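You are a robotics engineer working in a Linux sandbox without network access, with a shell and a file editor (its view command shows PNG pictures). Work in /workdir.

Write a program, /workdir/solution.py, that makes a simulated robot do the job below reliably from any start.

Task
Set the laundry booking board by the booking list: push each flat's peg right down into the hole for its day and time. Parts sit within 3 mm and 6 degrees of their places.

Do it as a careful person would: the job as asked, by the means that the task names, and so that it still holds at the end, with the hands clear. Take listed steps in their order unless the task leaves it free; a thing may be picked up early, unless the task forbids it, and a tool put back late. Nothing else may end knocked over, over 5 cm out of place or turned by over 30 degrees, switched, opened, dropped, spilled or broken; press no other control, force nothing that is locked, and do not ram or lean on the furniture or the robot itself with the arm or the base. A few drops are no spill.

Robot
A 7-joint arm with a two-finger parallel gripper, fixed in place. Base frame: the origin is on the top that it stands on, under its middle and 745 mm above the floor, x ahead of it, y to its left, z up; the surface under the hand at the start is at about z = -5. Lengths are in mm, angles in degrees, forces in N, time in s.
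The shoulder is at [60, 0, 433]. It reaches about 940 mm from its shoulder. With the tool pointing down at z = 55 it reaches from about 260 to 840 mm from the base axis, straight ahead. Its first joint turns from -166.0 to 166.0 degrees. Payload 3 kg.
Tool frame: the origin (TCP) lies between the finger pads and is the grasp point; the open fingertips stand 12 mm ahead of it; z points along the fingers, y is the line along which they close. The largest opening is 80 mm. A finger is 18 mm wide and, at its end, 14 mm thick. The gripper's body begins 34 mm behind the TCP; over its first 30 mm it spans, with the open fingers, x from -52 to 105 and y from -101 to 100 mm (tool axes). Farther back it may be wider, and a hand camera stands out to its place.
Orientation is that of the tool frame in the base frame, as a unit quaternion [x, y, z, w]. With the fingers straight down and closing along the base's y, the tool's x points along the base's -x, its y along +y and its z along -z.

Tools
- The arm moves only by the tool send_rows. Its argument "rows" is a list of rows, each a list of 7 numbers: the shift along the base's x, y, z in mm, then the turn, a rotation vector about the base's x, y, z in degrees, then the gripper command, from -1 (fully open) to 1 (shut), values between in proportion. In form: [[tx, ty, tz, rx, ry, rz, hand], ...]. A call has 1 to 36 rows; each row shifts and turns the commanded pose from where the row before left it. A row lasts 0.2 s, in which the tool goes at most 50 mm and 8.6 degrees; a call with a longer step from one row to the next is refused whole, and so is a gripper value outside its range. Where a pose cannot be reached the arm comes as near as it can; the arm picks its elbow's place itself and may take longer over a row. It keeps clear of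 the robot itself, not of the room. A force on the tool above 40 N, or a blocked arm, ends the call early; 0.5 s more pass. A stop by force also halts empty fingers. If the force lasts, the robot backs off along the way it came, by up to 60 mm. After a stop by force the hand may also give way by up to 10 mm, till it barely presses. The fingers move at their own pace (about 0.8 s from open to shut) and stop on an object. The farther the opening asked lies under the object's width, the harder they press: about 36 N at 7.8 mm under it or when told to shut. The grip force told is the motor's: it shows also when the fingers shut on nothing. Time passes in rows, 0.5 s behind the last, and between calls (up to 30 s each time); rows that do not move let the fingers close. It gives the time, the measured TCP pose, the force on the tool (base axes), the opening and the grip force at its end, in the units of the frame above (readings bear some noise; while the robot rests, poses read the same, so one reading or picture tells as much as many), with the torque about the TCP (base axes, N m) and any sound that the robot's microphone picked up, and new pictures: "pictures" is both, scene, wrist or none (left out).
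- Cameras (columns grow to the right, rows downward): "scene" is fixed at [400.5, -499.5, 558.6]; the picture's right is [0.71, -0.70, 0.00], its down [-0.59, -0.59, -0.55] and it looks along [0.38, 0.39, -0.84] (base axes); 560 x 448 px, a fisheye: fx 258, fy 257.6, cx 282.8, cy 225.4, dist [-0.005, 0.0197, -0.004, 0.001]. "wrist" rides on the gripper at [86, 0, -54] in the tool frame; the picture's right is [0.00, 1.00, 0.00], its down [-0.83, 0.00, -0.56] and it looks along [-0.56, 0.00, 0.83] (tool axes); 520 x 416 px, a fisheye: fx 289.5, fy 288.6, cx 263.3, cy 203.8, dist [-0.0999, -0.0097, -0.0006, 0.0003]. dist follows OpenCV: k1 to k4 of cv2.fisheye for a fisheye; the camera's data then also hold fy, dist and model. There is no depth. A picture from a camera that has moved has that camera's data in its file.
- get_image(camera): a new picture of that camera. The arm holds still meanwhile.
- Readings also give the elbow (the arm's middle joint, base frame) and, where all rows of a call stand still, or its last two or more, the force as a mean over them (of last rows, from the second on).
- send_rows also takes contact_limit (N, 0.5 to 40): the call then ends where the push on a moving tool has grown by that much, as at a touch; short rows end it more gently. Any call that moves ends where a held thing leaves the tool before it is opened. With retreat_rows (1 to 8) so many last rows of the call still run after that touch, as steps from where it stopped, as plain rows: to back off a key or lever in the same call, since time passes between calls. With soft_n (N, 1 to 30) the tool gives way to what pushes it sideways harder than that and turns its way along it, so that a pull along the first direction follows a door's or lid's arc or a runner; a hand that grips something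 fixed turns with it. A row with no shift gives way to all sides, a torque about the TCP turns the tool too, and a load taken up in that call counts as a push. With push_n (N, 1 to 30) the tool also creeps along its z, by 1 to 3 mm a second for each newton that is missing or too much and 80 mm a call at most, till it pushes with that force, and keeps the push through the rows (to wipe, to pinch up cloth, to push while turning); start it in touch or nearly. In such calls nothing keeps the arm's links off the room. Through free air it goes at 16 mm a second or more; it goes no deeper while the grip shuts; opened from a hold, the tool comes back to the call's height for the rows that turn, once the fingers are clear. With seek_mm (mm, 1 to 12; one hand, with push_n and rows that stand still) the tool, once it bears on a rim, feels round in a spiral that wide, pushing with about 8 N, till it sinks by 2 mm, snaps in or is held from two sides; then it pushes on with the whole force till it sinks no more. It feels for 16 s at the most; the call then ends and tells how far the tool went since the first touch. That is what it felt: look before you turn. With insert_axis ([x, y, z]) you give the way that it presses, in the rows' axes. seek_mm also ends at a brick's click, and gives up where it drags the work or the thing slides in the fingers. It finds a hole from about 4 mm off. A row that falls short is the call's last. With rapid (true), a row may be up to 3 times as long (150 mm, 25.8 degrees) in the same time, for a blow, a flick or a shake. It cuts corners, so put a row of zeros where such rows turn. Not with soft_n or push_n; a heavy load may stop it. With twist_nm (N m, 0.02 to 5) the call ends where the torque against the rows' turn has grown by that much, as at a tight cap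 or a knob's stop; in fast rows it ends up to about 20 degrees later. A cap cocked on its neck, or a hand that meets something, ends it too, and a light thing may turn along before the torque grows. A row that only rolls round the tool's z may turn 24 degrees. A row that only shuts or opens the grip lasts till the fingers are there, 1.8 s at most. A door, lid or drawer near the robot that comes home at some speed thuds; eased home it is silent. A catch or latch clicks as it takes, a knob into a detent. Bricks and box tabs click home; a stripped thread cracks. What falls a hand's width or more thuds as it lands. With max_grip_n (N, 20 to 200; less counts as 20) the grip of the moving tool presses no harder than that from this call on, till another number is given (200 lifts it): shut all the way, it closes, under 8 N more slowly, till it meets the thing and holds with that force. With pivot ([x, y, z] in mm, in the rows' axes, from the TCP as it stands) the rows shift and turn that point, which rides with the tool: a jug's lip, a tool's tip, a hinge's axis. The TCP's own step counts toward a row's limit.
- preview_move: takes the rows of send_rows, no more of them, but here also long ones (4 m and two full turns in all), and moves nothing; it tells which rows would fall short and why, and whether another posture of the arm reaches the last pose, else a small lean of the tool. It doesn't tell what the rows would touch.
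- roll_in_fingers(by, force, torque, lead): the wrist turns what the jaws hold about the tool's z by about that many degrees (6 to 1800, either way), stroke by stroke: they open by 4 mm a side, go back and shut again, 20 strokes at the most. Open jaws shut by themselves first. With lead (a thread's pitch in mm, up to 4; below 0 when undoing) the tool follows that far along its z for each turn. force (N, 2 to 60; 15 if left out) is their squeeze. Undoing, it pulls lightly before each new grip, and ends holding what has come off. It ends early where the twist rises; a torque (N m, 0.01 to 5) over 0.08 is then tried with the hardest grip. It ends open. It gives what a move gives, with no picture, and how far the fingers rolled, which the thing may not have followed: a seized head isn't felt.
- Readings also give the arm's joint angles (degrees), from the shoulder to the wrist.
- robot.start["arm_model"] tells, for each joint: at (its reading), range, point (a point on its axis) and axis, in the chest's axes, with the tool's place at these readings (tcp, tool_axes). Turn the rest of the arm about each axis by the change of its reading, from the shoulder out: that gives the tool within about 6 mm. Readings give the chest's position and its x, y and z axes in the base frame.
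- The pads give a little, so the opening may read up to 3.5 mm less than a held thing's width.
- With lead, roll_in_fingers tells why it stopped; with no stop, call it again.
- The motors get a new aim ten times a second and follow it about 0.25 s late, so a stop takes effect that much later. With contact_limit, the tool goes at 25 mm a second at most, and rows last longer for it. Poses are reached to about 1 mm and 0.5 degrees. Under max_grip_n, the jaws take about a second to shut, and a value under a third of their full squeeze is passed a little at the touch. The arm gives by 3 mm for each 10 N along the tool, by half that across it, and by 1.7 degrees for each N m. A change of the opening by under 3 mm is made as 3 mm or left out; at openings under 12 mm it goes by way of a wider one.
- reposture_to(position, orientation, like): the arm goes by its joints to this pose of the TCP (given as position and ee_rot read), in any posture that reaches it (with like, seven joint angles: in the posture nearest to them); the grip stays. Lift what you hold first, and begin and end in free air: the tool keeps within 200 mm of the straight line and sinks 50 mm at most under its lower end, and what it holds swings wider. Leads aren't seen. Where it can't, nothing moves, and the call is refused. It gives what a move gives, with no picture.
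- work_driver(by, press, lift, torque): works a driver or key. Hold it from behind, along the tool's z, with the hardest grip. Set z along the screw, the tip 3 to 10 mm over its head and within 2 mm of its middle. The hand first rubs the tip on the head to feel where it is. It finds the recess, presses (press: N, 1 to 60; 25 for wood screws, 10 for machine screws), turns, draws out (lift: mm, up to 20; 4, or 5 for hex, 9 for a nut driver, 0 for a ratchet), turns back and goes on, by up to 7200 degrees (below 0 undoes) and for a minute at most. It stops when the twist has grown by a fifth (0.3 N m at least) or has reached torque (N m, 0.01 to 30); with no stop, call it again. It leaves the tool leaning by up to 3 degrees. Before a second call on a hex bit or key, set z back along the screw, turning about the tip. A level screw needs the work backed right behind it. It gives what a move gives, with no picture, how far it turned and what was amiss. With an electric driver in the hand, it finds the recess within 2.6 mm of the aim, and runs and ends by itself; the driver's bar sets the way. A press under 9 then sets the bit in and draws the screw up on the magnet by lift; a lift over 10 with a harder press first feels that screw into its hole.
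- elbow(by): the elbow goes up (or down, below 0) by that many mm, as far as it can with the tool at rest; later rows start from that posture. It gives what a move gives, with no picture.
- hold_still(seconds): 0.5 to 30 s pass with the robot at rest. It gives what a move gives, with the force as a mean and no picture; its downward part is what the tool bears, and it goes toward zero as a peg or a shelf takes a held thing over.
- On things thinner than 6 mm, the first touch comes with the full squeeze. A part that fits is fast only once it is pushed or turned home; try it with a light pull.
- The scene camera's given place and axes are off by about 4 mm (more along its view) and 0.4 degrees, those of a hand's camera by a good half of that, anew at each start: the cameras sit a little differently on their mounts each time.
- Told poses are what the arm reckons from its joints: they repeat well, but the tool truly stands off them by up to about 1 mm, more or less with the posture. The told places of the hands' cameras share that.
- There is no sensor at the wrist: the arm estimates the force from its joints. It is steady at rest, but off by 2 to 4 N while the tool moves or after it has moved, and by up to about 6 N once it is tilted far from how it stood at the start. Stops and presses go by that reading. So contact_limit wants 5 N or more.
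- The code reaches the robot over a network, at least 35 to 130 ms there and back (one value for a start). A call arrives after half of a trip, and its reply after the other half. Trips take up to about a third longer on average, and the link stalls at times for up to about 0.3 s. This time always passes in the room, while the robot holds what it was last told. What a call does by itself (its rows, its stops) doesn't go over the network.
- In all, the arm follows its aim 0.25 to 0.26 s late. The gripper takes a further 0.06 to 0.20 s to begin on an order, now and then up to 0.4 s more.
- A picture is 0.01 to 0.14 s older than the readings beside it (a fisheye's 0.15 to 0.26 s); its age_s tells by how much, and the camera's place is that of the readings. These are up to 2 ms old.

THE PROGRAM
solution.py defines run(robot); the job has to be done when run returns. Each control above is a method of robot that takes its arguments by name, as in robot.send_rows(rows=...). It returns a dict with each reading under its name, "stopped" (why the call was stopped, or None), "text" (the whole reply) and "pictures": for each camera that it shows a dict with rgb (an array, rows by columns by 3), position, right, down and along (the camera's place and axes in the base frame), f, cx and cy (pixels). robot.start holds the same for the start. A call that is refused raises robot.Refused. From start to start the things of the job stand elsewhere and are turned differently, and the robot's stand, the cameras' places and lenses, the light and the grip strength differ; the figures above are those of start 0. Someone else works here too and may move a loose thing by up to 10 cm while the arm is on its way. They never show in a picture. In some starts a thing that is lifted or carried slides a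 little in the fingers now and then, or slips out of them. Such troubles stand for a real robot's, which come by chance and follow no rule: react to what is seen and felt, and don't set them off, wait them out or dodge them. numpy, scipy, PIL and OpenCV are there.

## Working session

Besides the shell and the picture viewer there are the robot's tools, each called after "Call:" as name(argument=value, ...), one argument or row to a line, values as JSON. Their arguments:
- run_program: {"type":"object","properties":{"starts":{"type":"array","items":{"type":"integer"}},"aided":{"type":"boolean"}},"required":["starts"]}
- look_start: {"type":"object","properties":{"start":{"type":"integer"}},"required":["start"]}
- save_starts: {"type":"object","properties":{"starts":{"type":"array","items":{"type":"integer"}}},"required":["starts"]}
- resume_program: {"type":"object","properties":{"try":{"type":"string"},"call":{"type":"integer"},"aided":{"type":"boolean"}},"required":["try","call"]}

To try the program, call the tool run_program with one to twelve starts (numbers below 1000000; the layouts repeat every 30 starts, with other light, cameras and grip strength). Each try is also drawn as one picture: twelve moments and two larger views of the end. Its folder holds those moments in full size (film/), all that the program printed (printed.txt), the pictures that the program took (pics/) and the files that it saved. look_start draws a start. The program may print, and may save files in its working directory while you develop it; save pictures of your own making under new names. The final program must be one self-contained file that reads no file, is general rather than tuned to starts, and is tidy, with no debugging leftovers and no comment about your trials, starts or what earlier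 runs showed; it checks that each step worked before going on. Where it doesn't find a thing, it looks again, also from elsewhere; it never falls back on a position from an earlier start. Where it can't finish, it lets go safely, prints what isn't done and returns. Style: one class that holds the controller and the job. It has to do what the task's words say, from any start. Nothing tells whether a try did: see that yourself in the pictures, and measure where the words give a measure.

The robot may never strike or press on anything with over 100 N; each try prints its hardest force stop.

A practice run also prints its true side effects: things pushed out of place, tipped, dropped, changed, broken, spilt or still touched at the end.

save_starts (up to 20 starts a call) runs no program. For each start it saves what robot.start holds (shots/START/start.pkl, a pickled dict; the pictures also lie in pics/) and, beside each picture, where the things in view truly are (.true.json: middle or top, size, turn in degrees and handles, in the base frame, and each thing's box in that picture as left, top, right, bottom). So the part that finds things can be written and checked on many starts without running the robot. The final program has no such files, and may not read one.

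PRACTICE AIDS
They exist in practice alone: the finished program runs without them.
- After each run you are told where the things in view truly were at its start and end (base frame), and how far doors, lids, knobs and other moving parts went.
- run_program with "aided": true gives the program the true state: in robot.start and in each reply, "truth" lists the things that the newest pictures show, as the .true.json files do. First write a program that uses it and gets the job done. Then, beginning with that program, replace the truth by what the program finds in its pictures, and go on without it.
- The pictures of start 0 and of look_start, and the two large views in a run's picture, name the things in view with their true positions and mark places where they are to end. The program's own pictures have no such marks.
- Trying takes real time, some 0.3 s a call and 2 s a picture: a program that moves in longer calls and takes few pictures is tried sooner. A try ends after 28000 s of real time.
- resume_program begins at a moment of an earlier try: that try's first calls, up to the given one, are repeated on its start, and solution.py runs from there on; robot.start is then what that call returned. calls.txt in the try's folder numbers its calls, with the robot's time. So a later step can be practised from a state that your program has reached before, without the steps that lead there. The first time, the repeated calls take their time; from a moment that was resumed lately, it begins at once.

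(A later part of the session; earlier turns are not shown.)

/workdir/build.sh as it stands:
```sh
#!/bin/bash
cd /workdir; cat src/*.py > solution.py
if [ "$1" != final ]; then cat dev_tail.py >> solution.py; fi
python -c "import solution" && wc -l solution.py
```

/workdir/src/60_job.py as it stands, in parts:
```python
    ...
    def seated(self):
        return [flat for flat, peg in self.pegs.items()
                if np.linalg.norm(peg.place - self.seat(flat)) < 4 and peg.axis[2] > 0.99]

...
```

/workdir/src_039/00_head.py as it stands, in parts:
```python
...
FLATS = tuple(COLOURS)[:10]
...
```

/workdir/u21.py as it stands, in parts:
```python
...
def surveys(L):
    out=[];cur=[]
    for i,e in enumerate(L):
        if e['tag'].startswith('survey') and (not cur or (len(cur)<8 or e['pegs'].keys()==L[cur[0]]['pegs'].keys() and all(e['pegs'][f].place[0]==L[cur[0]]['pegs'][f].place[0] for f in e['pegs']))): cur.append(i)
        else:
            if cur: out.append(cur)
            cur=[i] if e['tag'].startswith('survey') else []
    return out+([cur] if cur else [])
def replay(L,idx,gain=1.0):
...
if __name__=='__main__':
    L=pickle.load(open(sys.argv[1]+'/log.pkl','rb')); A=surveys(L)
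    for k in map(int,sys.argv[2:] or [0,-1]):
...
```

```bash
cd /workdir; ./build.sh final; awk 'length>120{print FILENAME": "FNR": "length}' solution.py; python - <<'E'
import ast,re,collections
s=open('solution.py').read(); t=ast.parse(s)
names=collections.Counter(re.findall(r'[A-Za-z_]\w*',s))
defs=[n.name for n in ast.walk(t) if isinstance(n,(ast.FunctionDef,ast.ClassDef))]
tops=[x.id for n in t.body if isinstance(n,ast.Assign) for g in n.targets for x in ast.walk(g) if isinstance(x,ast.Name)]
print('once',[n for n in defs+tops if names[n]<2])
for f in ast.walk(t):
    if isinstance(f,ast.FunctionDef):
        st={x.id for x in ast.walk(f) if isinstance(x,ast.Name) and isinstance(x.ctx,ast.Store)}|{a.arg for a in f.args.args}
        ld={x.id for x in ast.walk(f) if isinstance(x,ast.Name) and isinstance(x.ctx,ast.Load)}
        if st-ld-{'_','self'}: print(f.name,st-ld-{'_','self'})
E
grep -n -i -E "open\(|pickle|truth|debug|trial|start [0-9]|todo" solution.py; grep -n "print(" solution.py; sed -n '/def peg_in_hole/,/def survey/p;/def confirm/,/# ----.* picking/p' solution.py
```

```text
1823 solution.py
once ['__init__']
guessed_pegs {'layer'}
1816:            print("Stopped:", trouble)
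1819:        print(f"Not done: these pegs are not in their holes: {left}" if left else "The board is set by the list.")
    def peg_in_hole(self, views, hole, number):
        """A peg that is right down in a hole of the board; that the hole does not show speaks for it."""
        peg = make_peg(to_world(self.board, HOLES[hole] + HEAD_HALF * UP), UP)
        peg = fit_peg(views, peg, number, self.solids, IN_HOLE, (2, 1.5))
        shown = sum(hole in spot_holes(view, self.board, 3)[0] for view in views)
        peg.evidence += -40 if shown > 0.4 * len(views) or peg.quality < (0.18 if number in PALE else 0.35) else 20
        return peg

    def refit(self, views, peg, number, reaches):
        """A peg that rests as it is known to, brought onto the pictures."""
        hole = self.hole_at(peg.place)
        if hole is not None and peg.axis[2] > 0.99 and peg.place[2] < self.table_z + BOARD_SIZE[2] + 2 * HEAD_HALF:
            return self.peg_in_hole(views, hole, number)
        return fit_peg(views, peg, number, self.solids, freedom_of(peg), reaches)

    def settled(self, peg):
        """A peg as it comes to rest on what is under it, standing or lying, whichever it is nearer to."""
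        ground = self.table_z + max(self.ground(peg.place[None])[0], 0)
        if abs(peg.axis[2]) < 0.7:
            return make_peg([*peg.place[:2], ground + HEAD_RADIUS], peg.axis * [1, 1, 0])
        height = HEAD_HALF if peg.axis[2] < 0 or self.hole_at(peg.place) is not None else HEAD_HALF + STEM_LENGTH
        return make_peg([*peg.place[:2], ground + height], peg.axis * UP)

    def resting_peg(self, views, spot, offset, number):
        """The best of the ways in which a peg may rest at a spot, a lying one's head that far off it."""
        solids, ground, hole = self.solids, max(self.ground(spot[None])[0], 0), self.hole_at(spot)
        foot = spot * [1, 1, 0] + (self.table_z + ground) * UP

        def best(pegs, *rounds, freedom=None):
            for reaches in rounds:
                pegs = [fit_peg(views, peg, number, solids, freedom or freedom_of(peg), reaches) for peg in pegs]
                for peg in pegs:
                    sunk = -self.distances(peg_points(peg)[:24], FLATS).min()
                    peg.evidence -= 5 * max(sunk - 2, 0) + 40 * (self.ground(peg.place[None])[0] < 0)
                pegs = [strongest(pegs)]
            return pegs[0]

        in_block = [(HEAD_HALF, UP)] if ground == BLOCK_SIZE[2] else []
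        ways = [(HEAD_HALF + STEM_LENGTH, UP), (HEAD_HALF, -UP)] + in_block
        standing = best([make_peg(foot + height * UP, axis) for height, axis in ways], (6, 4, 2, 2))
        lying = best([make_peg(foot + HEAD_RADIUS * UP + offset * heading(yaw), heading(yaw))
                      for yaw in range(0, 360, 30)], (5, 3), (3, 2, 2))
        found = strongest([standing, lying] + ([] if hole is None else [self.peg_in_hole(views, hole, number)]))
        if found.evidence > 50:
            return found
        guesses = guessed_pegs(views, foot + 35 * UP, number, solids, lambda points: self.distances(points, FLATS))
        if len(views) > 1:
            loose = best(guesses + [found], (5, 3), (3, 2, 2, 2), freedom=LOOSE)
            found, guesses = strongest([found, changed(loose, evidence=loose.evidence - 7)]), guesses[:3] + [loose]
        return strongest([found, best([self.settled(peg) for peg in guesses + [standing]], (5, 3), (3, 2, 2))])

    def find_pegs(self, views):
        """Finds the pegs in the pictures, and tells them apart by their colours."""
        xs, ys = np.arange(MAP_X[0], MAP_X[-1], 2.5)[60:-60], np.arange(MAP_Y[0], MAP_Y[-1], 2.5)[80:-80]
        grounds = self.ground(plane_points(self.board, xs, ys).reshape(-1, 3)).reshape(len(ys), len(xs))
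        booked = [(flat, make_peg(self.seat(flat), UP)) for flat in FLATS if flat not in self.seated()]
        pool = [self.refit(views_of(views, peg.place), peg, FLATS.index(flat), (3, 2, 2))
                for flat, peg in list(self.pegs.items()) + booked]
        solids, tries = self.solids, 0
        for _, spot, offset in peg_marks(views, self.board, xs, ys, solids, grounds):
            sure = [peg for peg in pool if peg.evidence > 38]
            if tries >= 30 or len(distinct(sure)) >= len(FLATS):
                break
            if not any(peg_distance(spot + np.outer([10, 20, 30], UP), peg).min() < 4 for peg in sure):
                pool.append(self.resting_peg(views_of(views, spot + 20 * UP), spot, offset, ANY_HEAD))
                tries += 1
        pool = distinct([peg for peg in pool if peg.evidence > 8])
        worth = np.zeros((len(pool), len(FLATS)))
        for row, peg in enumerate(pool):
            showing = views_of(views, peg.place)
            shares = head_shares(showing, peg, solids)
            worth[row] = min(peg.evidence, 45) + 12 * np.log(shares + 0.01) - 12 * (len(showing) < 2)
        self.pegs = {}
        for row, number in zip(*linear_sum_assignment(np.maximum(worth, 0), maximize=True)):
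            if worth[row, number] > 10:
                peg, showing = pool[row], views_of(views, pool[row].place)
                self.pegs[FLATS[number]] = strongest([self.refit(showing, peg, number, (3, 2, 2)),
                                                      self.resting_peg(showing, peg.place, 0, number)])

    def survey(self, thorough=False):
    def confirm(self, flat, view):
        """Finds a peg again in a close picture, at or near its known place; one that is not there is forgotten."""
        number, known = FLATS.index(flat), self.pegs.pop(flat)
        views = [view] + (views_of(self.views, known.place, 3) if freedom_of(known) == LOOSE else [])
        peg = self.refit(views, known, number, (5, 3, 2, 1.5))
        if peg.quality < 0.62:
            peg = max(peg, self.resting_peg(views, known.place, 0, number),
                      key=lambda peg: peg.evidence - 8 * (peg.axis @ known.axis < 0.9))
        shares = head_shares([view], peg, self.solids)
        if peg.evidence < max(24 - 3 * self.failures[flat], 10) or shares[number] < 0.2 * shares.max():
            self.in_doubt = True
            return False
        self.pegs[flat] = peg
        return True

    def check_load(self, flat, freedom):
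        """Measures how the peg sits in the fingers. Returns the picture with it blanked out.

        Returns None if it is gone, or was put back for not being upright as it was thought to be.
        """
        if not self.holds_something():
            self.set_opening(0)
        if not self.holds_something():
            self.load, self.in_doubt = None, True
            return None
        view, load, number = self.picture(), self.load, FLATS.index(flat)
        own = changed(view, pose=self.mount, mask=np.ones_like(view.mask))
        best = fit_peg([own], load, number, [], freedom, (2.5, 1.5, 1, 1))
        end_on = abs(unit(load.place - self.mount[:3, 3]) @ load.axis) > 0.9
        if is_square(load) and not end_on and (best.quality < 0.5 or abs(best.place[0] - load.place[0]) > 2.5):
            best.evidence += 4 if best.quality < 0.5 else -4
            for turns in ((0, -18, 18), range(40, 321, 20)):
                for turn, dx, dz in itertools.product(turns, (0, -5, 5), (0, -5, 5)):
                    guess = make_peg(load.place + [dx, 0, dz], nudge([0, 0, 0, 0, turn, 0])[:3, :3] @ load.axis)
                    peg = fit_peg([own], guess, number, [], SLIPPED, (4, 3, 2, 1.2, 1, 1))
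                    best = peg if peg.quality > 0.55 and peg.evidence > best.evidence + 1 else best
                if best.quality > 0.4:
                    break
        if best.quality > 0.4 and is_square(load):
            self.load = best
        elif best.quality < 0.3 and fits_hole(load):
            self.leave_safely()
            return None
        hull = cv2.convexHull(np.int32(pixels(own, peg_points(self.load))))
        view.mask = cv2.erode(cv2.fillConvexPoly(view.mask, hull, 0), np.ones((5, 5), np.uint8))
        return view

    # ------------------------------------------------------------------------------------------ picking
```

```bash
cd /workdir; cat > u39.py <<'E'
import glob,sys,os,pickle
from u21 import *
D=[d for d in sorted(glob.glob('runs/029*')+glob.glob('runs/036*')+glob.glob('runs/039*')) if os.path.exists(d+'/log.pkl')][int(sys.argv[1])::2]
for d in D:
    L=pickle.load(open(d+'/log.pkl','rb')); A=surveys(L)
    j=replay(L,A[-1])
    print(d[5:],len(j.blocks),'missing',[f for f in FLATS if f not in j.pegs],[f for f in FLATS if f not in j.seated()],'white e',round(j.pegs['white'].evidence),'q %.2f'%j.pegs['white'].quality,flush=True)
    del L
E
(timeout 560 python u39.py 0 > v/r0.txt 2>&1 & timeout 560 python u39.py 1 > v/r1.txt 2>&1; wait); cat v/r0.txt v/r1.txt
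```

```text
029_start440 2 missing [] [] white e 30 q 0.44
036_start1009 2 missing [] [] white e 37 q 0.45
036_start1047 2 missing [] [] white e 29 q 0.42
036_start1117 2 missing [] [] white e 20 q 0.34
039_start1024 2 missing [] [] white e 51 q 0.53
039_start1038 2 missing [] [] white e 36 q 0.40
039_start1057 2 missing [] [] white e 50 q 0.52
039_start1075 2 missing [] [] white e 36 q 0.44
029_start581 2 missing [] [] white e 17 q 0.32
036_start1010 2 missing [] [] white e 45 q 0.46
036_start1095 2 missing [] ['black'] white e 48 q 0.51
036_start440 2 missing [] [] white e 25 q 0.43
039_start1028 2 missing [] [] white e 42 q 0.44
039_start1039 2 missing [] [] white e 36 q 0.42
039_start1070 2 missing [] ['black'] white e 19 q 0.32
039_start1083 2 missing [] [] white e 25 q 0.38
```

Call:
run_program(
  starts=[2010,2041,2072,2103,2134,2165,2196,2227],
)

```text
start 2010: the program ran to its end; ended at 581 s after 364 calls; force stops 0; side effects: none; picture: runs/043_start2010/film.png
truly, at the start (base frame, mm): booking board middle [466.0, -100.0, 11.0], turned 88.0 degrees; red booking peg middle [431.0, -459.0, 24.0], turned 105.0 degrees; yellow booking peg middle [555.0, 192.0, 24.0], turned 95.0 degrees; blue booking peg middle [596.0, -379.0, 16.0], turned 68.0 degrees; green booking peg middle [531.0, -506.0, 8.0], turned 11.0 degrees; white booking peg middle [451.0, 247.0, 24.0], turned 95.0 degrees; orange booking peg middle [425.0, 181.0, 24.0], turned 95.0 degrees; black booking peg middle [590.0, -474.0, 16.0], turned -66.0 degrees; pink booking peg middle [517.0, 253.0, 24.0], turned 95.0 degrees; purple booking peg middle [502.0, 131.0, 16.0], turned -95.0 degrees; brown booking peg middle [445.0, -389.0, 24.0], turned 105.0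 degrees; booking list middle [225.0, -100.0, 128.0], turned 90.0 degrees; brown peg block middle [485.0, -411.0, 10.0], turned 105.0 degrees
truly, at the end (base frame, mm): booking board middle [466.0, -100.0, 11.0], turned 88.0 degrees; red booking peg middle [543.0, -74.0, 26.0], turned 165.0 degrees; yellow booking peg middle [429.0, -206.0, 26.0], turned 41.0 degrees; blue booking peg middle [493.0, 21.0, 26.0], turned 136.0 degrees; green booking peg middle [540.0, -166.0, 26.0], turned 147.0 degrees; white booking peg middle [441.0, 70.0, 26.0], turned 71.0 degrees; orange booking peg middle [488.0, -117.0, 26.0], turned 73.0 degrees; black booking peg middle [437.0, -22.0, 26.0], turned -74.0 degrees; pink booking peg middle [550.0, 64.0, 26.0], turned 103.0 degrees; purple booking peg middle [484.0, -209.0, 26.0], turned -161.0 degrees; brown booking peg middle [436.0, -68.0, 26.0], turned 113.0 degrees; booking list middle [225.0, -100.0, 128.0], turned 90.0 degrees; brown peg block middle [485.0, -411.0, 10.0], turned 105.0 degrees; beige peg block middle [487.0, 218.0, 10.0], turned 95.0 degrees
The board is set by the list.

start 2041: the program ran to its end; ended at 813 s after 508 calls; force stops 0; side effects: none; picture: runs/043_start2041/film.png
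truly, at the start (base frame, mm): booking board middle [523.0, 241.0, 11.0], turned 135.0 degrees; red booking peg middle [698.0, -19.0, 24.0], turned 130.0 degrees; yellow booking peg middle [430.0, 482.0, 16.0], turned 89.0 degrees; blue booking peg middle [732.0, 93.0, 24.0], turned 130.0 degrees; green booking peg middle [748.0, 22.0, 24.0], turned 130.0 degrees; white booking peg middle [254.0, 452.0, 24.0], turned 140.0 degrees; orange booking peg middle [228.0, 348.0, 8.0], turned -46.0 degrees; black booking peg middle [830.0, 26.0, 16.0], turned 41.0 degrees; pink booking peg middle [297.0, 502.0, 24.0], turned 140.0 degrees; purple booking peg middle [356.0, 388.0, 8.0], turned 43.0 degrees; brown booking peg middle [604.0, -11.0, 8.0], turned -39.0 degrees; beige peg block middle [300.0, 456.0, 10.0], turned 140.0 degrees; booking list middle [344.0, 77.0, 128.0], turned 138.0 degrees
truly, at the end (base frame, mm): booking board middle [523.0, 241.0, 11.0], turned 135.0 degrees; red booking peg middle [556.0, 316.0, 26.0], turned -173.0 degrees; yellow booking peg middle [577.0, 142.0, 26.0], turned 50.0 degrees; blue booking peg middle [453.0, 342.0, 26.0], turned 170.0 degrees; green booking peg middle [621.0, 251.0, 26.0], turned 168.0 degrees; white booking peg middle [382.0, 336.0, 26.0], turned 123.0 degrees; orange booking peg middle [550.0, 245.0, 26.0], turned 66.0 degrees; black booking peg middle [447.0, 272.0, 26.0], turned 71.0 degrees; pink booking peg middle [458.0, 413.0, 26.0], turned 110.0 degrees; purple booking peg middle [615.0, 180.0, 26.0], turned -117.0 degrees; brown booking peg middle [479.0, 240.0, 26.0], turned 167.0 degrees; booking list middle [344.0, 77.0, 128.0], turned 138.0 degrees; brown peg block middle [727.0, 47.0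, 10.0], turned 130.0 degrees; beige peg block middle [299.0, 457.0, 10.0], turned 140.0 degrees
The board is set by the list.

start 2072: the program ran to its end; ended at 715 s after 441 calls; force stops 0; side effects: none; picture: runs/043_start2072/film.png
truly, at the start (base frame, mm): booking board middle [520.0, -143.0, 11.0], turned 92.0 degrees; red booking peg middle [475.0, -482.0, 24.0], turned 90.0 degrees; yellow booking peg middle [602.0, 131.0, 24.0], turned 95.0 degrees; blue booking peg middle [573.0, -418.0, 24.0], turned 90.0 degrees; green booking peg middle [540.0, -482.0, 24.0], turned 90.0 degrees; white booking peg middle [498.0, 185.0, 24.0], turned 95.0 degrees; orange booking peg middle [472.0, 119.0, 24.0], turned 95.0 degrees; black booking peg middle [605.0, -482.0, 24.0], turned 90.0 degrees; pink booking peg middle [564.0, 191.0, 24.0], turned 95.0 degrees; purple booking peg middle [537.0, 125.0, 24.0], turned 95.0 degrees; brown booking peg middle [448.0, -376.0, 16.0], turned 179.0 degrees; booking list middle [280.0, -178.0, 128.0], turned 89.0 degrees; brown peg block middle [540.0, -450.0, 10.0], turned 90.0 degrees
truly, at the end (base frame, mm): booking board middle [520.0, -143.0, 11.0], turned 92.0 degrees; red booking peg middle [596.0, -110.0, 26.0], turned 135.0 degrees; yellow booking peg middle [492.0, -252.0, 26.0], turned 9.0 degrees; blue booking peg middle [539.0, -20.0, 26.0], turned 142.0 degrees; green booking peg middle [598.0, -202.0, 26.0], turned 127.0 degrees; white booking peg middle [482.0, 23.0, 26.0], turned 80.0 degrees; orange booking peg middle [543.0, -159.0, 26.0], turned 83.0 degrees; black booking peg middle [485.0, -68.0, 26.0], turned 128.0 degrees; pink booking peg middle [591.0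, 27.0, 26.0], turned 103.0 degrees; purple booking peg middle [547.0, -251.0, 26.0], turned 63.0 degrees; brown booking peg middle [488.0, -114.0, 26.0], turned -142.0 degrees; beige peg block middle [534.0, 157.0, 10.0], turned 95.0 degrees; booking list middle [280.0, -178.0, 128.0], turned 89.0 degrees
The board is set by the list.

start 2103: the program ran to its end; ended at 785 s after 516 calls; force stops 0; side effects: none; picture: runs/043_start2103/film.png
truly, at the start (base frame, mm): booking board middle [488.0, 276.0, 11.0], turned 135.0 degrees; red booking peg middle [606.0, -98.0, 16.0], turned -176.0 degrees; yellow booking peg middle [432.0, 573.0, 16.0], turned 62.0 degrees; blue booking peg middle [646.0, 115.0, 16.0], turned -65.0 degrees; green booking peg middle [775.0, 0.0, 8.0], turned -136.0 degrees; white booking peg middle [238.0, 477.0, 24.0], turned 132.0 degrees; orange booking peg middle [257.0, 408.0, 24.0], turned 132.0 degrees; black booking peg middle [769.0, 87.0, 24.0], turned 135.0 degrees; pink booking peg middle [400.0, 608.0, 16.0], turned 62.0 degrees; purple booking peg middle [305.0, 451.0, 24.0], turned 132.0 degrees; brown booking peg middle [548.0, 21.0, 8.0], turned 51.0 degrees; booking list middle [315.0, 87.0, 128.0], turned 137.0 degrees; brown peg block middle [700.0, 64.0, 10.0], turned 135.0 degrees
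truly, at the end (base frame, mm): booking board middle [488.0, 276.0, 11.0], turned 135.0 degrees; red booking peg middle [521.0, 351.0, 26.0], turned 67.0 degrees; yellow booking peg middle [541.0, 177.0, 26.0], turned 141.0 degrees; blue booking peg middle [417.0, 378.0, 26.0], turned -44.0 degrees; green booking peg middle [585.0, 286.0, 26.0], turned 125.0 degrees; white booking peg middle [347.0, 372.0, 26.0], turned 99.0 degrees; orange booking peg middle [515.0, 281.0, 26.0], turned 102.0 degrees; black booking peg middle [412.0, 307.0, 26.0], turned 173.0 degrees; pink booking peg middle [423.0, 448.0, 26.0], turned -127.0 degrees; purple booking peg middle [580.0, 216.0, 26.0], turned 89.0 degrees; brown booking peg middle [444.0, 274.0, 26.0], turned -24.0 degrees; booking list middle [315.0, 87.0, 128.0], turned 137.0 degrees
The board is set by the list.

start 2134: the program ran to its end; ended at 750 s after 469 calls; force stops 0; side effects: none; picture: runs/043_start2134/film.png
truly, at the start (base frame, mm): booking board middle [416.0, 325.0, 16.0], turned -3.0 degrees; red booking peg middle [26.0, 398.0, 21.0], turned 104.0 degrees; yellow booking peg middle [668.0, 245.0, 29.0], turned 0.0 degrees; blue booking peg middle [148.0, 270.0, 29.0], turned -6.0 degrees; green booking peg middle [88.0, 309.0, 29.0], turned -6.0 degrees; white booking peg middle [773.0, 329.0, 21.0], turned 104.0 degrees; orange booking peg middle [668.0, 375.0, 29.0], turned 0.0 degrees; black booking peg middle [81.0, 245.0, 29.0], turned -6.0 degrees; pink booking peg middle [752.0, 121.0, 21.0], turned -73.0 degrees; purple booking peg middle [668.0, 310.0, 29.0], turned 0.0 degrees; brown booking peg middle [183.0, 464.0, 21.0], turned -14.0 degrees
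truly, at the end (base frame, mm): booking board middle [416.0, 325.0, 16.0], turned -3.0 degrees; red booking peg middle [442.0, 248.0, 31.0], turned 39.0 degrees; yellow booking peg middle [310.0, 363.0, 31.0], turned 40.0 degrees; blue booking peg middle [537.0, 297.0, 31.0], turned -61.0 degrees; green booking peg middle [350.0, 252.0, 31.0], turned -51.0 degrees; white booking peg middle [585.0, 348.0, 31.0], turned 104.0 degrees; orange booking peg middle [398.0, 304.0, 31.0], turned 0.0 degrees; black booking peg middle [494.0, 353.0, 31.0], turned -96.0 degrees; pink booking peg middle [580.0, 241.0, 31.0], turned 106.0 degrees; purple booking peg middle [307.0, 308.0, 31.0], turned 25.0 degrees; brown booking peg middle [447.0, 355.0, 31.0], turned -119.0 degrees; booking list middle [394.0, 573.0, 133.0], turned -1.0 degrees; beige peg block middle [700.0, 310.0, 15.0], turned 0.0 degrees
The board is set by the list.

start 2165: the program ran to its end; ended at 664 s after 438 calls; force stops 0; side effects: none; picture: runs/043_start2165/film.png
truly, at the start (base frame, mm): booking board middle [449.0, 219.0, 11.0], turned 137.0 degrees; red booking peg middle [641.0, -38.0, 24.0], turned 126.0 degrees; yellow booking peg middle [319.0, 439.0, 8.0], turned -136.0 degrees; blue booking peg middle [683.0, 71.0, 24.0], turned 126.0 degrees; green booking peg middle [694.0, 0.0, 24.0], turned 126.0 degrees; white booking peg middle [165.0, 472.0, 24.0], turned 133.0 degrees; orange booking peg middle [254.0, 326.0, 16.0], turned 148.0 degrees; black booking peg middle [796.0, 89.0, 8.0], turned -41.0 degrees; pink booking peg middle [213.0, 517.0, 24.0], turned 133.0 degrees; purple booking peg middle [233.0, 448.0, 24.0], turned 133.0 degrees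; brown booking peg middle [630.0, 33.0, 24.0], turned 126.0 degrees; booking list middle [304.0, 22.0, 128.0], turned 136.0 degrees; brown peg block middle [675.0, 26.0, 10.0], turned 126.0 degrees
truly, at the end (base frame, mm): booking board middle [449.0, 219.0, 11.0], turned 137.0 degrees; red booking peg middle [478.0, 296.0, 26.0], turned -177.0 degrees; yellow booking peg middle [506.0, 122.0, 26.0], turned 79.0 degrees; blue booking peg middle [374.0, 319.0, 26.0], turned -177.0 degrees; green booking peg middle [545.0, 233.0, 26.0], turned 173.0 degrees; white booking peg middle [304.0, 311.0, 26.0], turned 101.0 degrees; orange booking peg middle [476.0, 225.0, 26.0], turned 18.0 degrees; black booking peg middle [372.0, 248.0, 26.0], turned -19.0 degrees; pink booking peg middle [377.0, 389.0, 26.0], turned 94.0 degrees; purple booking peg middle [543.0, 163.0, 26.0], turned 86.0 degrees; brown booking peg middle [405.0, 217.0, 26.0], turned 163.0 degrees; booking list middle [304.0, 22.0, 128.0], turned 136.0 degrees; beige peg block middle [211.0, 471.0, 10.0], turned 133.0 degrees
The board is set by the list.

start 2196: the program ran to its end; ended at 664 s after 411 calls; force stops 0; side effects: none; picture: runs/043_start2196/film.png
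truly, at the start (base frame, mm): booking board middle [417.0, 276.0, 11.0], turned 135.0 degrees; red booking peg middle [615.0, -16.0, 24.0], turned 136.0 degrees; yellow booking peg middle [329.0, 545.0, 8.0], turned 136.0 degrees; blue booking peg middle [575.0, 108.0, 16.0], turned 175.0 degrees; green booking peg middle [660.0, 31.0, 24.0], turned 136.0 degrees; white booking peg middle [100.0, 441.0, 16.0], turned 66.0 degrees; orange booking peg middle [182.0, 419.0, 24.0], turned 135.0 degrees; black booking peg middle [705.0, 78.0, 24.0], turned 136.0 degrees; pink booking peg middle [166.0, 553.0, 16.0], turned 2.0 degrees; purple booking peg middle [228.0, 465.0, 24.0], turned 135.0 degrees; booking list middle [300.0, 101.0, 128.0], turned 135.0 degrees; brown peg block middle [637.0, 53.0, 10.0], turned 136.0 degrees
truly, at the end (base frame, mm): booking board middle [417.0, 276.0, 11.0], turned 135.0 degrees; red booking peg middle [450.0, 351.0, 26.0], turned -174.0 degrees; yellow booking peg middle [471.0, 178.0, 26.0], turned -92.0 degrees; blue booking peg middle [347.0, 378.0, 26.0], turned -138.0 degrees; green booking peg middle [516.0, 286.0, 26.0], turned 166.0 degrees; white booking peg middle [276.0, 373.0, 26.0], turned 31.0 degrees; orange booking peg middle [445.0, 280.0, 26.0], turned 86.0 degrees; black booking peg middle [341.0, 307.0, 26.0], turned 176.0 degrees; pink booking peg middle [353.0, 448.0, 26.0], turned -33.0 degrees; purple booking peg middle [510.0, 216.0, 26.0], turned 123.0 degrees; brown booking peg middle [374.0, 275.0, 26.0], turned -110.0 degrees; booking list middle [300.0, 101.0, 128.0], turned 135.0 degrees; brown peg block middle [637.0, 53.0, 10.0], turned 136.0 degrees; beige peg block middle [205.0, 488.0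, 10.0], turned 135.0 degrees
The board is set by the list.

start 2227: the program ran to its end; ended at 670 s after 440 calls; force stops 0; side effects: none; picture: runs/043_start2227/film.png
truly, at the start (base frame, mm): booking board middle [478.0, -96.0, 11.0], turned 92.0 degrees; red booking peg middle [410.0, -460.0, 24.0], turned 84.0 degrees; yellow booking peg middle [654.0, 192.0, 16.0], turned -174.0 degrees; blue booking peg middle [508.0, -341.0, 8.0], turned 170.0 degrees; green booking peg middle [474.0, -467.0, 24.0], turned 84.0 degrees; white booking peg middle [306.0, 261.0, 16.0], turned -67.0 degrees; orange booking peg middle [417.0, 198.0, 24.0], turned 85.0 degrees; black booking peg middle [593.0, -457.0, 16.0], turned -150.0 degrees; pink booking peg middle [520.0, 253.0, 24.0], turned 85.0 degrees; purple booking peg middle [482.0, 192.0, 24.0], turned 85.0 degrees; brown booking peg middle [449.0, -400.0, 24.0], turned 84.0 degrees; brown peg block middle [478.0, -435.0, 10.0], turned 84.0 degrees; booking list middle [236.0, -68.0, 128.0], turned 89.0 degrees
truly, at the end (base frame, mm): booking board middle [478.0, -96.0, 11.0], turned 92.0 degrees; red booking peg middle [554.0, -63.0, 26.0], turned 131.0 degrees; yellow booking peg middle [451.0, -206.0, 26.0], turned -177.0 degrees; blue booking peg middle [496.0, 27.0, 26.0], turned -118.0 degrees; green booking peg middle [557.0, -155.0, 26.0], turned 136.0 degrees; white booking peg middle [440.0, 71.0, 26.0], turned -123.0 degrees; orange booking peg middle [501.0, -112.0, 26.0], turned 78.0 degrees; black booking peg middle [444.0, -22.0, 26.0], turned -45.0 degrees; pink booking peg middle [548.0, 75.0, 26.0], turned 55.0 degrees; purple booking peg middle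 [505.0, -203.0, 26.0], turned 52.0 degrees; brown booking peg middle [446.0, -68.0, 26.0], turned 92.0 degrees; booking list middle [236.0, -68.0, 128.0], turned 89.0 degrees
The board is set by the list.
```

```bash
cd /workdir; ls runs/043_start2041; head -5 runs/043_start2041/calls.txt; cat > chk.py <<'E'
import numpy as np,sys
HX=-108+46*np.arange(7);HY=32-54*np.arange(3);H=np.array([[x,y] for x in HX for y in HY]);want=[11,0,16,5,18,7,12,20,1,9]
for line in sys.stdin:
    v=line.split()
    if not v: continue
    n=v[0];bx,by,yaw=map(float,v[1:4]);P=np.array(v[4:],float).reshape(10,2)-[bx,by]
    c,s=np.cos(np.radians(yaw)),np.sin(np.radians(yaw));L=P@np.array([[c,-s],[s,c]])
    D=np.linalg.norm(L[:,None]-H,axis=2);print(n,'holes ok' if list(D.argmin(1))==want else D.argmin(1),'max off %.1f'%D.min(1).max())
E
python chk.py <<'E'
2010 466 -100 88 543 -74 429 -206 493 21 540 -166 441 70 488 -117 437 -22 550 64 484 -209 436 -68
2041 523 241 135 556 316 577 142 453 342 621 251 382 336 550 245 447 272 458 413 615 180 479 240
2072 520 -143 92 596 -110 492 -252 539 -20 598 -202 482 23 543 -159 485 -68 591 27 547 -251 488 -114
2103 488 276 135 521 351 541 177 417 378 585 286 347 372 515 281 412 307 423 448 580 216 444 274
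2134 416 325 -3 442 248 310 363 537 297 350 252 585 348 398 304 494 353 580 241 307 308 447 355
2165 449 219 137 478 296 506 122 374 319 545 233 304 311 476 225 372 248 377 389 543 163 405 217
2196 417 276 135 450 351 471 178 347 378 516 286 276 373 445 280 341 307 353 448 510 216 374 275
2227 478 -96 92 554 -63 451 -206 496 27 557 -155 440 71 501 -112 444 -22 548 75 505 -203 446 -68
E
```

```text
calls.txt
film
film.png
pics
printed.txt
solution.py
1 1.4 s send_rows
2 8.2 s reposture_to
3 9.6 s reposture_to
4 9.6 s get_image
5 14.7 s reposture_to
2010 holes ok max off 2.5
2041 holes ok max off 1.2
2072 holes ok max off 1.5
2103 holes ok max off 0.8
2134 holes ok max off 0.9
2165 holes ok max off 1.6
2196 holes ok max off 1.4
2227 holes ok max off 1.5
```

View /workdir/runs/043_start2041/film.png

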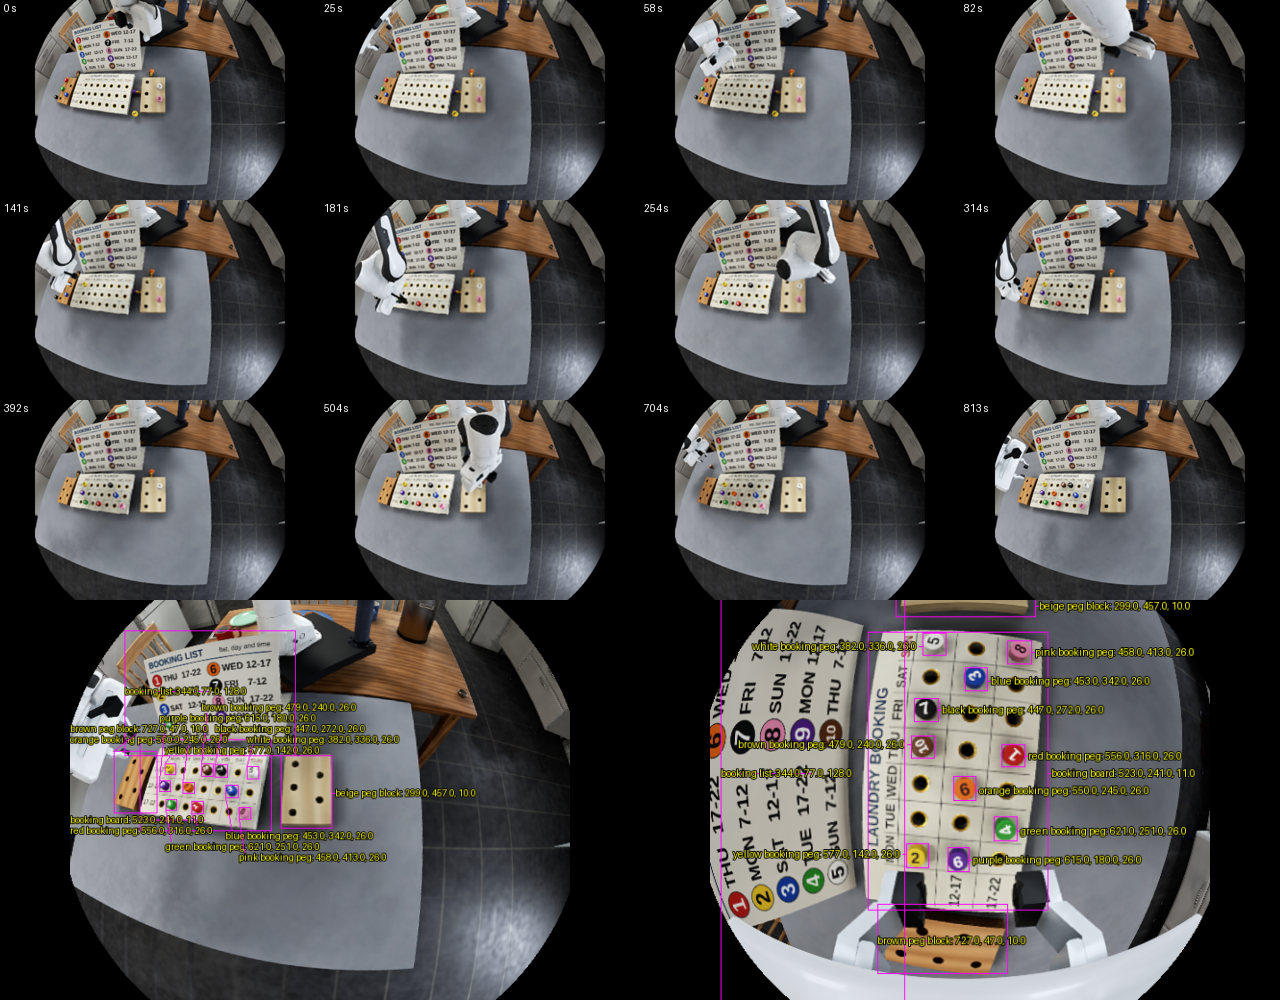

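Call:
run_program(
  starts=[2258,2289,2320,2351,2382,2413,2444,2475],
)

```text
start 2258: the program ran to its end; ended at 452 s after 276 calls; force stops 1, the hardest at 40 N; side effects: none; picture: runs/044_start2258/film.png
truly, at the start (base frame, mm): booking board middle [522.0, 152.0, 11.0], turned 138.0 degrees; red booking peg middle [727.0, -155.0, 16.0], turned -18.0 degrees; yellow booking peg middle [430.0, 401.0, 16.0], turned 11.0 degrees; blue booking peg middle [736.0, 4.0, 24.0], turned 135.0 degrees; green booking peg middle [758.0, -65.0, 24.0], turned 135.0 degrees; white booking peg middle [236.0, 361.0, 24.0], turned 132.0 degrees; orange booking peg middle [255.0, 291.0, 24.0], turned 132.0 degrees; black booking peg middle [852.0, -7.0, 16.0], turned 94.0 degrees; pink booking peg middle [286.0, 404.0, 24.0], turned 132.0 degrees; purple booking peg middle [303.0, 335.0, 24.0], turned 132.0 degrees; brown booking peg middle [689.0, -43.0, 24.0], turned 135.0 degrees; booking list middle [354.0, -28.0, 128.0], turned 134.0 degrees; brown peg block middle [735.0, -42.0, 10.0], turned 135.0 degrees
truly, at the end (base frame, mm): booking board middle [522.0, 152.0, 11.0], turned 138.0 degrees; red booking peg middle [551.0, 228.0, 26.0], turned 19.0 degrees; yellow booking peg middle [580.0, 55.0, 26.0], turned -26.0 degrees; blue booking peg middle [446.0, 251.0, 26.0], turned 172.0 degrees; green booking peg middle [619.0, 167.0, 26.0], turned -170.0 degrees; white booking peg middle [377.0, 241.0, 26.0], turned 102.0 degrees; orange booking peg middle [549.0, 158.0, 26.0], turned 62.0 degrees; black booking peg middle [444.0, 180.0, 26.0], turned 94.0 degrees; pink booking peg middle [448.0, 321.0, 26.0], turned 91.0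 degrees; purple booking peg middle [617.0, 95.0, 26.0], turned 85.0 degrees; brown booking peg middle [479.0, 148.0, 26.0], turned 152.0 degrees; booking list middle [354.0, -28.0, 128.0], turned 134.0 degrees
The board is set by the list.

start 2289: the program ran to its end; ended at 1669 s after 1014 calls; force stops 0; side effects: booking white on the floor; picture: runs/044_start2289/film.png
truly, at the start (base frame, mm): booking board middle [331.0, 408.0, 16.0], turned -91.0 degrees; red booking peg middle [359.0, 765.0, 29.0], turned -85.0 degrees; yellow booking peg middle [245.0, 132.0, 29.0], turned -90.0 degrees; blue booking peg middle [267.0, 693.0, 29.0], turned -85.0 degrees; green booking peg middle [294.0, 760.0, 29.0], turned -85.0 degrees; white booking peg middle [486.0, 48.0, 21.0], turned -65.0 degrees; orange booking peg middle [375.0, 132.0, 29.0], turned -90.0 degrees; black booking peg middle [230.0, 754.0, 29.0], turned -85.0 degrees; pink booking peg middle [337.0, -43.0, 21.0], turned -9.0 degrees; purple booking peg middle [311.0, 174.0, 21.0], turned -56.0 degrees; brown booking peg middle [416.0, 705.0, 21.0], turned 134.0 degrees; brown peg block middle [297.0, 728.0, 15.0], turned -85.0 degrees
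truly, at the end (base frame, mm): booking board middle [331.0, 408.0, 16.0], turned -91.0 degrees; red booking peg middle [255.0, 379.0, 31.0], turned -12.0 degrees; yellow booking peg middle [365.0, 516.0, 31.0], turned 115.0 degrees; blue booking peg middle [309.0, 286.0, 31.0], turned -94.0 degrees; green booking peg middle [256.0, 471.0, 31.0], turned -80.0 degrees; white booking peg middle [318.0, -379.0, -727.0], turned 101.0 degrees; orange booking peg middle [310.0, 424.0, 31.0], turned -90.0 degrees; black booking peg middle [363.0, 331.0, 31.0], turned 158.0 degrees; pink booking peg middle [254.0, 241.0, 31.0], turned 57.0 degrees; purple booking peg middle [311.0, 516.0, 31.0], turned -96.0 degrees; brown booking peg middle [363.0, 378.0, 31.0], turned 44.0 degrees; booking list middle [566.0, 427.0, 133.0], turned -89.0 degrees
Not done: these pegs are not in their holes: white

start 2320: the program ran to its end; ended at 592 s after 384 calls; force stops 0; side effects: none; picture: runs/044_start2320/film.png
truly, at the start (base frame, mm): booking board middle [523.0, 241.0, 11.0], turned 135.0 degrees; red booking peg middle [772.0, -140.0, 16.0], turned 46.0 degrees; yellow booking peg middle [350.0, 503.0, 24.0], turned 134.0 degrees; blue booking peg middle [687.0, 84.0, 16.0], turned 122.0 degrees; green booking peg middle [758.0, -53.0, 16.0], turned -71.0 degrees; white booking peg middle [235.0, 481.0, 24.0], turned 134.0 degrees; orange booking peg middle [285.0, 337.0, 16.0], turned -152.0 degrees; black booking peg middle [906.0, -6.0, 16.0], turned 173.0 degrees; pink booking peg middle [282.0, 527.0, 24.0], turned 134.0 degrees; purple booking peg middle [303.0, 458.0, 24.0], turned 134.0 degrees; brown booking peg middle [689.0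, 28.0, 24.0], turned 135.0 degrees; beige peg block middle [281.0, 481.0, 10.0], turned 134.0 degrees; booking list middle [392.0, 17.0, 128.0], turned 137.0 degrees
truly, at the end (base frame, mm): booking board middle [523.0, 241.0, 11.0], turned 135.0 degrees; red booking peg middle [556.0, 316.0, 26.0], turned 82.0 degrees; yellow booking peg middle [576.0, 142.0, 26.0], turned 134.0 degrees; blue booking peg middle [452.0, 343.0, 26.0], turned 147.0 degrees; green booking peg middle [620.0, 251.0, 26.0], turned -37.0 degrees; white booking peg middle [382.0, 337.0, 26.0], turned 111.0 degrees; orange booking peg middle [550.0, 245.0, 26.0], turned 176.0 degrees; black booking peg middle [447.0, 272.0, 26.0], turned -44.0 degrees; pink booking peg middle [458.0, 414.0, 26.0], turned 99.0 degrees; purple booking peg middle [616.0, 180.0, 26.0], turned 101.0 degrees; brown booking peg middle [479.0, 240.0, 26.0], turned 163.0 degrees; booking list middle [392.0, 17.0, 128.0], turned 137.0 degrees
The board is set by the list.

start 2351: the program ran to its end; ended at 721 s after 463 calls; force stops 0; side effects: none; picture: runs/044_start2351/film.png
truly, at the start (base frame, mm): booking board middle [523.0, 216.0, 11.0], turned 136.0 degrees; red booking peg middle [718.0, -58.0, 24.0], turned 140.0 degrees; yellow booking peg middle [421.0, 594.0, 16.0], turned -177.0 degrees; blue booking peg middle [731.0, 58.0, 24.0], turned 140.0 degrees; green booking peg middle [759.0, -9.0, 24.0], turned 140.0 degrees; white booking peg middle [250.0, 527.0, 8.0], turned -133.0 degrees; orange booking peg middle [288.0, 384.0, 24.0], turned 135.0 degrees; black booking peg middle [891.0, -26.0, 16.0], turned -48.0 degrees; pink booking peg middle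 [316.0, 571.0, 16.0], turned -177.0 degrees; purple booking peg middle [374.0, 383.0, 8.0], turned -133.0 degrees; brown booking peg middle [689.0, 7.0, 24.0], turned 140.0 degrees; booking list middle [311.0, 93.0, 128.0], turned 135.0 degrees; brown peg block middle [735.0, 12.0, 10.0], turned 140.0 degrees
truly, at the end (base frame, mm): booking board middle [523.0, 216.0, 11.0], turned 136.0 degrees; red booking peg middle [554.0, 291.0, 26.0], turned 179.0 degrees; yellow booking peg middle [580.0, 118.0, 26.0], turned 135.0 degrees; blue booking peg middle [451.0, 316.0, 26.0], turned -180.0 degrees; green booking peg middle [621.0, 228.0, 26.0], turned 178.0 degrees; white booking peg middle [380.0, 308.0, 26.0], turned 7.0 degrees; orange booking peg middle [550.0, 221.0, 26.0], turned 102.0 degrees; black booking peg middle [446.0, 245.0, 26.0], turned -172.0 degrees; pink booking peg middle [455.0, 387.0, 26.0], turned 128.0 degrees; purple booking peg middle [616.0, 157.0, 26.0], turned 129.0 degrees; brown booking peg middle [480.0, 214.0, 26.0], turned 167.0 degrees; booking list middle [311.0, 93.0, 128.0], turned 135.0 degrees
The board is set by the list.

start 2382: the program ran to its end; ended at 592 s after 393 calls; force stops 0; side effects: none; picture: runs/044_start2382/film.png
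truly, at the start (base frame, mm): booking board middle [465.0, 270.0, 11.0], turned 139.0 degrees; red booking peg middle [635.0, -21.0, 16.0], turned 53.0 degrees; yellow booking peg middle [409.0, 590.0, 16.0], turned -39.0 degrees; blue booking peg middle [692.0, 252.0, 16.0], turned 4.0 degrees; green booking peg middle [723.0, 41.0, 24.0], turned 135.0 degrees; white booking peg middle [227.0, 479.0, 24.0], turned 133.0 degrees; orange booking peg middle [247.0, 411.0, 24.0], turned 133.0 degrees; black booking peg middle [771.0, 144.0, 16.0], turned -134.0 degrees; pink booking peg middle [290.0, 607.0, 16.0], turned 135.0 degrees; purple booking peg middle [294.0, 455.0, 24.0], turned 133.0 degrees; brown booking peg middle [632.0, 99.0, 16.0], turned -16.0 degrees; beige peg block middle [273.0, 478.0, 10.0], turned 133.0 degrees; booking list middle [308.0, 96.0, 128.0], turned 135.0 degrees
truly, at the end (base frame, mm): booking board middle [465.0, 270.0, 11.0], turned 139.0 degrees; red booking peg middle [493.0, 347.0, 26.0], turned 88.0 degrees; yellow booking peg middle [526.0, 175.0, 26.0], turned -18.0 degrees; blue booking peg middle [388.0, 366.0, 26.0], turned 60.0 degrees; green booking peg middle [561.0, 286.0, 26.0], turned 175.0 degrees; white booking peg middle [317.0, 357.0, 26.0], turned 122.0 degrees; orange booking peg middle [492.0, 276.0, 26.0], turned 101.0 degrees; black booking peg middle [386.0, 296.0, 26.0], turned -39.0 degrees; pink booking peg middle [389.0, 438.0, 26.0], turned 122.0 degrees; purple booking peg middle [561.0, 216.0, 26.0], turned 91.0 degrees; brown booking peg middle [421.0, 265.0, 26.0], turned -11.0 degrees; booking list middle [308.0, 96.0, 128.0], turned 135.0 degrees
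The board is set by the list.

start 2413: the program ran to its end; ended at 833 s after 532 calls; force stops 0; side effects: none; picture: runs/044_start2413/film.png
truly, at the start (base frame, mm): booking board middle [478.0, 190.0, 11.0], turned 134.0 degrees; red booking peg middle [676.0, -61.0, 24.0], turned 128.0 degrees; yellow booking peg middle [358.0, 428.0, 24.0], turned 133.0 degrees; blue booking peg middle [713.0, 50.0, 24.0], turned 128.0 degrees; green booking peg middle [727.0, -21.0, 24.0], turned 128.0 degrees; white booking peg middle [172.0, 493.0, 16.0], turned 147.0 degrees; orange booking peg middle [161.0, 288.0, 16.0], turned -165.0 degrees; black booking peg middle [778.0, 19.0, 24.0], turned 128.0 degrees; pink booking peg middle [291.0, 453.0, 24.0], turned 133.0 degrees; purple booking peg middle [311.0, 384.0, 24.0], turned 133.0 degrees; brown booking peg middle [661.0, 9.0, 24.0], turned 128.0 degrees; beige peg block middle [289.0, 407.0, 10.0], turned 133.0 degrees; booking list middle [375.0, -38.0, 128.0], turned 135.0 degrees
truly, at the end (base frame, mm): booking board middle [478.0, 190.0, 11.0], turned 134.0 degrees; red booking peg middle [512.0, 264.0, 26.0], turned 166.0 degrees; yellow booking peg middle [531.0, 90.0, 26.0], turned 91.0 degrees; blue booking peg middle [408.0, 292.0, 26.0], turned 168.0 degrees; green booking peg middle [576.0, 198.0, 26.0], turned 166.0 degrees; white booking peg middle [339.0, 287.0, 26.0], turned -129.0 degrees; orange booking peg middle [505.0, 194.0, 26.0], turned 99.0 degrees; black booking peg middle [402.0, 222.0, 26.0], turned 156.0 degrees; pink booking peg middle [416.0, 363.0, 26.0], turned 123.0 degrees; purple booking peg middle [570.0, 128.0, 26.0], turned 91.0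 degrees; brown booking peg middle [435.0, 189.0, 26.0], turned 156.0 degrees; booking list middle [375.0, -38.0, 128.0], turned 135.0 degrees; brown peg block middle [707.0, 4.0, 10.0], turned 128.0 degrees; beige peg block middle [289.0, 407.0, 10.0], turned 133.0 degrees
The board is set by the list.

start 2444: the program ran to its end; ended at 547 s after 337 calls; force stops 0; side effects: none; picture: runs/044_start2444/film.png
truly, at the start (base frame, mm): booking board middle [476.0, 274.0, 11.0], turned 132.0 degrees; red booking peg middle [677.0, -5.0, 24.0], turned 135.0 degrees; yellow booking peg middle [364.0, 573.0, 16.0], turned -100.0 degrees; blue booking peg middle [701.0, 110.0, 24.0], turned 135.0 degrees; green booking peg middle [723.0, 41.0, 24.0], turned 135.0 degrees; white booking peg middle [230.0, 487.0, 24.0], turned 135.0 degrees; orange booking peg middle [252.0, 419.0, 24.0], turned 135.0 degrees; black booking peg middle [824.0, 87.0, 16.0], turned 56.0 degrees; pink booking peg middle [256.0, 614.0, 8.0], turned -128.0 degrees; purple booking peg middle [298.0, 465.0, 24.0], turned 135.0 degrees; brown booking peg middle [605.0, 92.0, 8.0], turned -140.0 degrees; booking list middle [300.0, 95.0, 128.0], turned 135.0 degrees; brown peg block middle [700.0, 64.0, 10.0], turned 135.0 degrees
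truly, at the end (base frame, mm): booking board middle [476.0, 274.0, 11.0], turned 132.0 degrees; red booking peg middle [513.0, 348.0, 26.0], turned -177.0 degrees; yellow booking peg middle [526.0, 173.0, 26.0], turned -168.0 degrees; blue booking peg middle [410.0, 380.0, 26.0], turned -178.0 degrees; green booking peg middle [575.0, 280.0, 26.0], turned 179.0 degrees; white booking peg middle [339.0, 377.0, 26.0], turned 100.0 degrees; orange booking peg middle [504.0, 278.0, 26.0], turned 115.0 degrees; black booking peg middle [401.0, 309.0, 26.0], turned 35.0 degrees; pink booking peg middle [419.0, 449.0, 26.0], turned -32.0 degrees; purple booking peg middle [565.0, 209.0, 26.0], turned 88.0 degrees; brown booking peg middle [432.0, 275.0, 26.0], turned 126.0 degrees; booking list middle [300.0, 95.0, 128.0], turned 135.0 degrees; beige peg block middle [276.0, 488.0, 10.0], turned 135.0 degrees
The board is set by the list.

start 2475: the program ran to its end; ended at 1085 s after 675 calls; force stops 0; side effects: none; picture: runs/044_start2475/film.png
truly, at the start (base frame, mm): booking board middle [467.0, 279.0, 11.0], turned 135.0 degrees; red booking peg middle [684.0, -12.0, 24.0], turned 128.0 degrees; yellow booking peg middle [352.0, 513.0, 24.0], turned 125.0 degrees; blue booking peg middle [722.0, 99.0, 24.0], turned 128.0 degrees; green booking peg middle [736.0, 28.0, 24.0], turned 128.0 degrees; white booking peg middle [235.0, 509.0, 24.0], turned 125.0 degrees; orange booking peg middle [160.0, 367.0, 16.0], turned 102.0 degrees; black booking peg middle [853.0, 118.0, 8.0], turned -55.0 degrees; pink booking peg middle [255.0, 657.0, 16.0], turned 59.0 degrees; purple booking peg middle [299.0, 476.0, 24.0], turned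 125.0 degrees; brown booking peg middle [593.0, 61.0, 16.0], turned -22.0 degrees; booking list middle [324.0, 98.0, 128.0], turned 134.0 degrees; brown peg block middle [716.0, 54.0, 10.0], turned 128.0 degrees
truly, at the end (base frame, mm): booking board middle [467.0, 279.0, 11.0], turned 135.0 degrees; red booking peg middle [501.0, 355.0, 26.0], turned 169.0 degrees; yellow booking peg middle [521.0, 180.0, 26.0], turned 85.0 degrees; blue booking peg middle [398.0, 383.0, 26.0], turned 168.0 degrees; green booking peg middle [565.0, 289.0, 26.0], turned 160.0 degrees; white booking peg middle [327.0, 377.0, 26.0], turned 93.0 degrees; orange booking peg middle [495.0, 283.0, 26.0], turned 77.0 degrees; black booking peg middle [391.0, 312.0, 26.0], turned -23.0 degrees; pink booking peg middle [404.0, 453.0, 26.0], turned 32.0 degrees; purple booking peg middle [558.0, 218.0, 26.0], turned 82.0 degrees; brown booking peg middle [424.0, 278.0, 26.0], turned 2.0 degrees; booking list middle [324.0, 98.0, 128.0], turned 134.0 degrees; brown peg block middle [716.0, 54.0, 10.0], turned 128.0 degrees; beige peg block middle [280.0, 502.0, 10.0], turned 125.0 degrees
The board is set by the list.
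```

```bash
cd /workdir; ls runs/044_start2289/pics | wc -l; ls runs/044_start2289/pics | head -6; cat runs/044_start2289/pics/$(ls runs/044_start2289/pics | grep json | sed -n 5p) | head -c 700; echo; grep -v -E "^[0-9]+ [0-9.]+ s (send_rows|reposture_to|get_image)$" runs/044_start2289/calls.txt | head; grep -v -E "^[0-9]+ [0-9.]+ s (send_rows|reposture_to|get_image)$" runs/044_start2258/calls.txt | head; cat runs/044_start2258/printed.txt
```

```text
450
000_scene.json
000_scene.png
000_wrist.json
000_wrist.png
006_wrist.json
006_wrist.png
{"position": [222.4, 391.1, 229.2], "right": [0.0144, 0.9999, 0.0015], "down": [0.8277, -0.0127, 0.5611], "along": [0.561, -0.0068, -0.8278], "f": 289.5, "cx": 263.3, "cy": 203.8, "fy": 288.6, "dist": [-0.0999, -0.0097, -0.0006, 0.0003], "model": "fisheye", "age_s": 0.229}
The board is set by the list.
```

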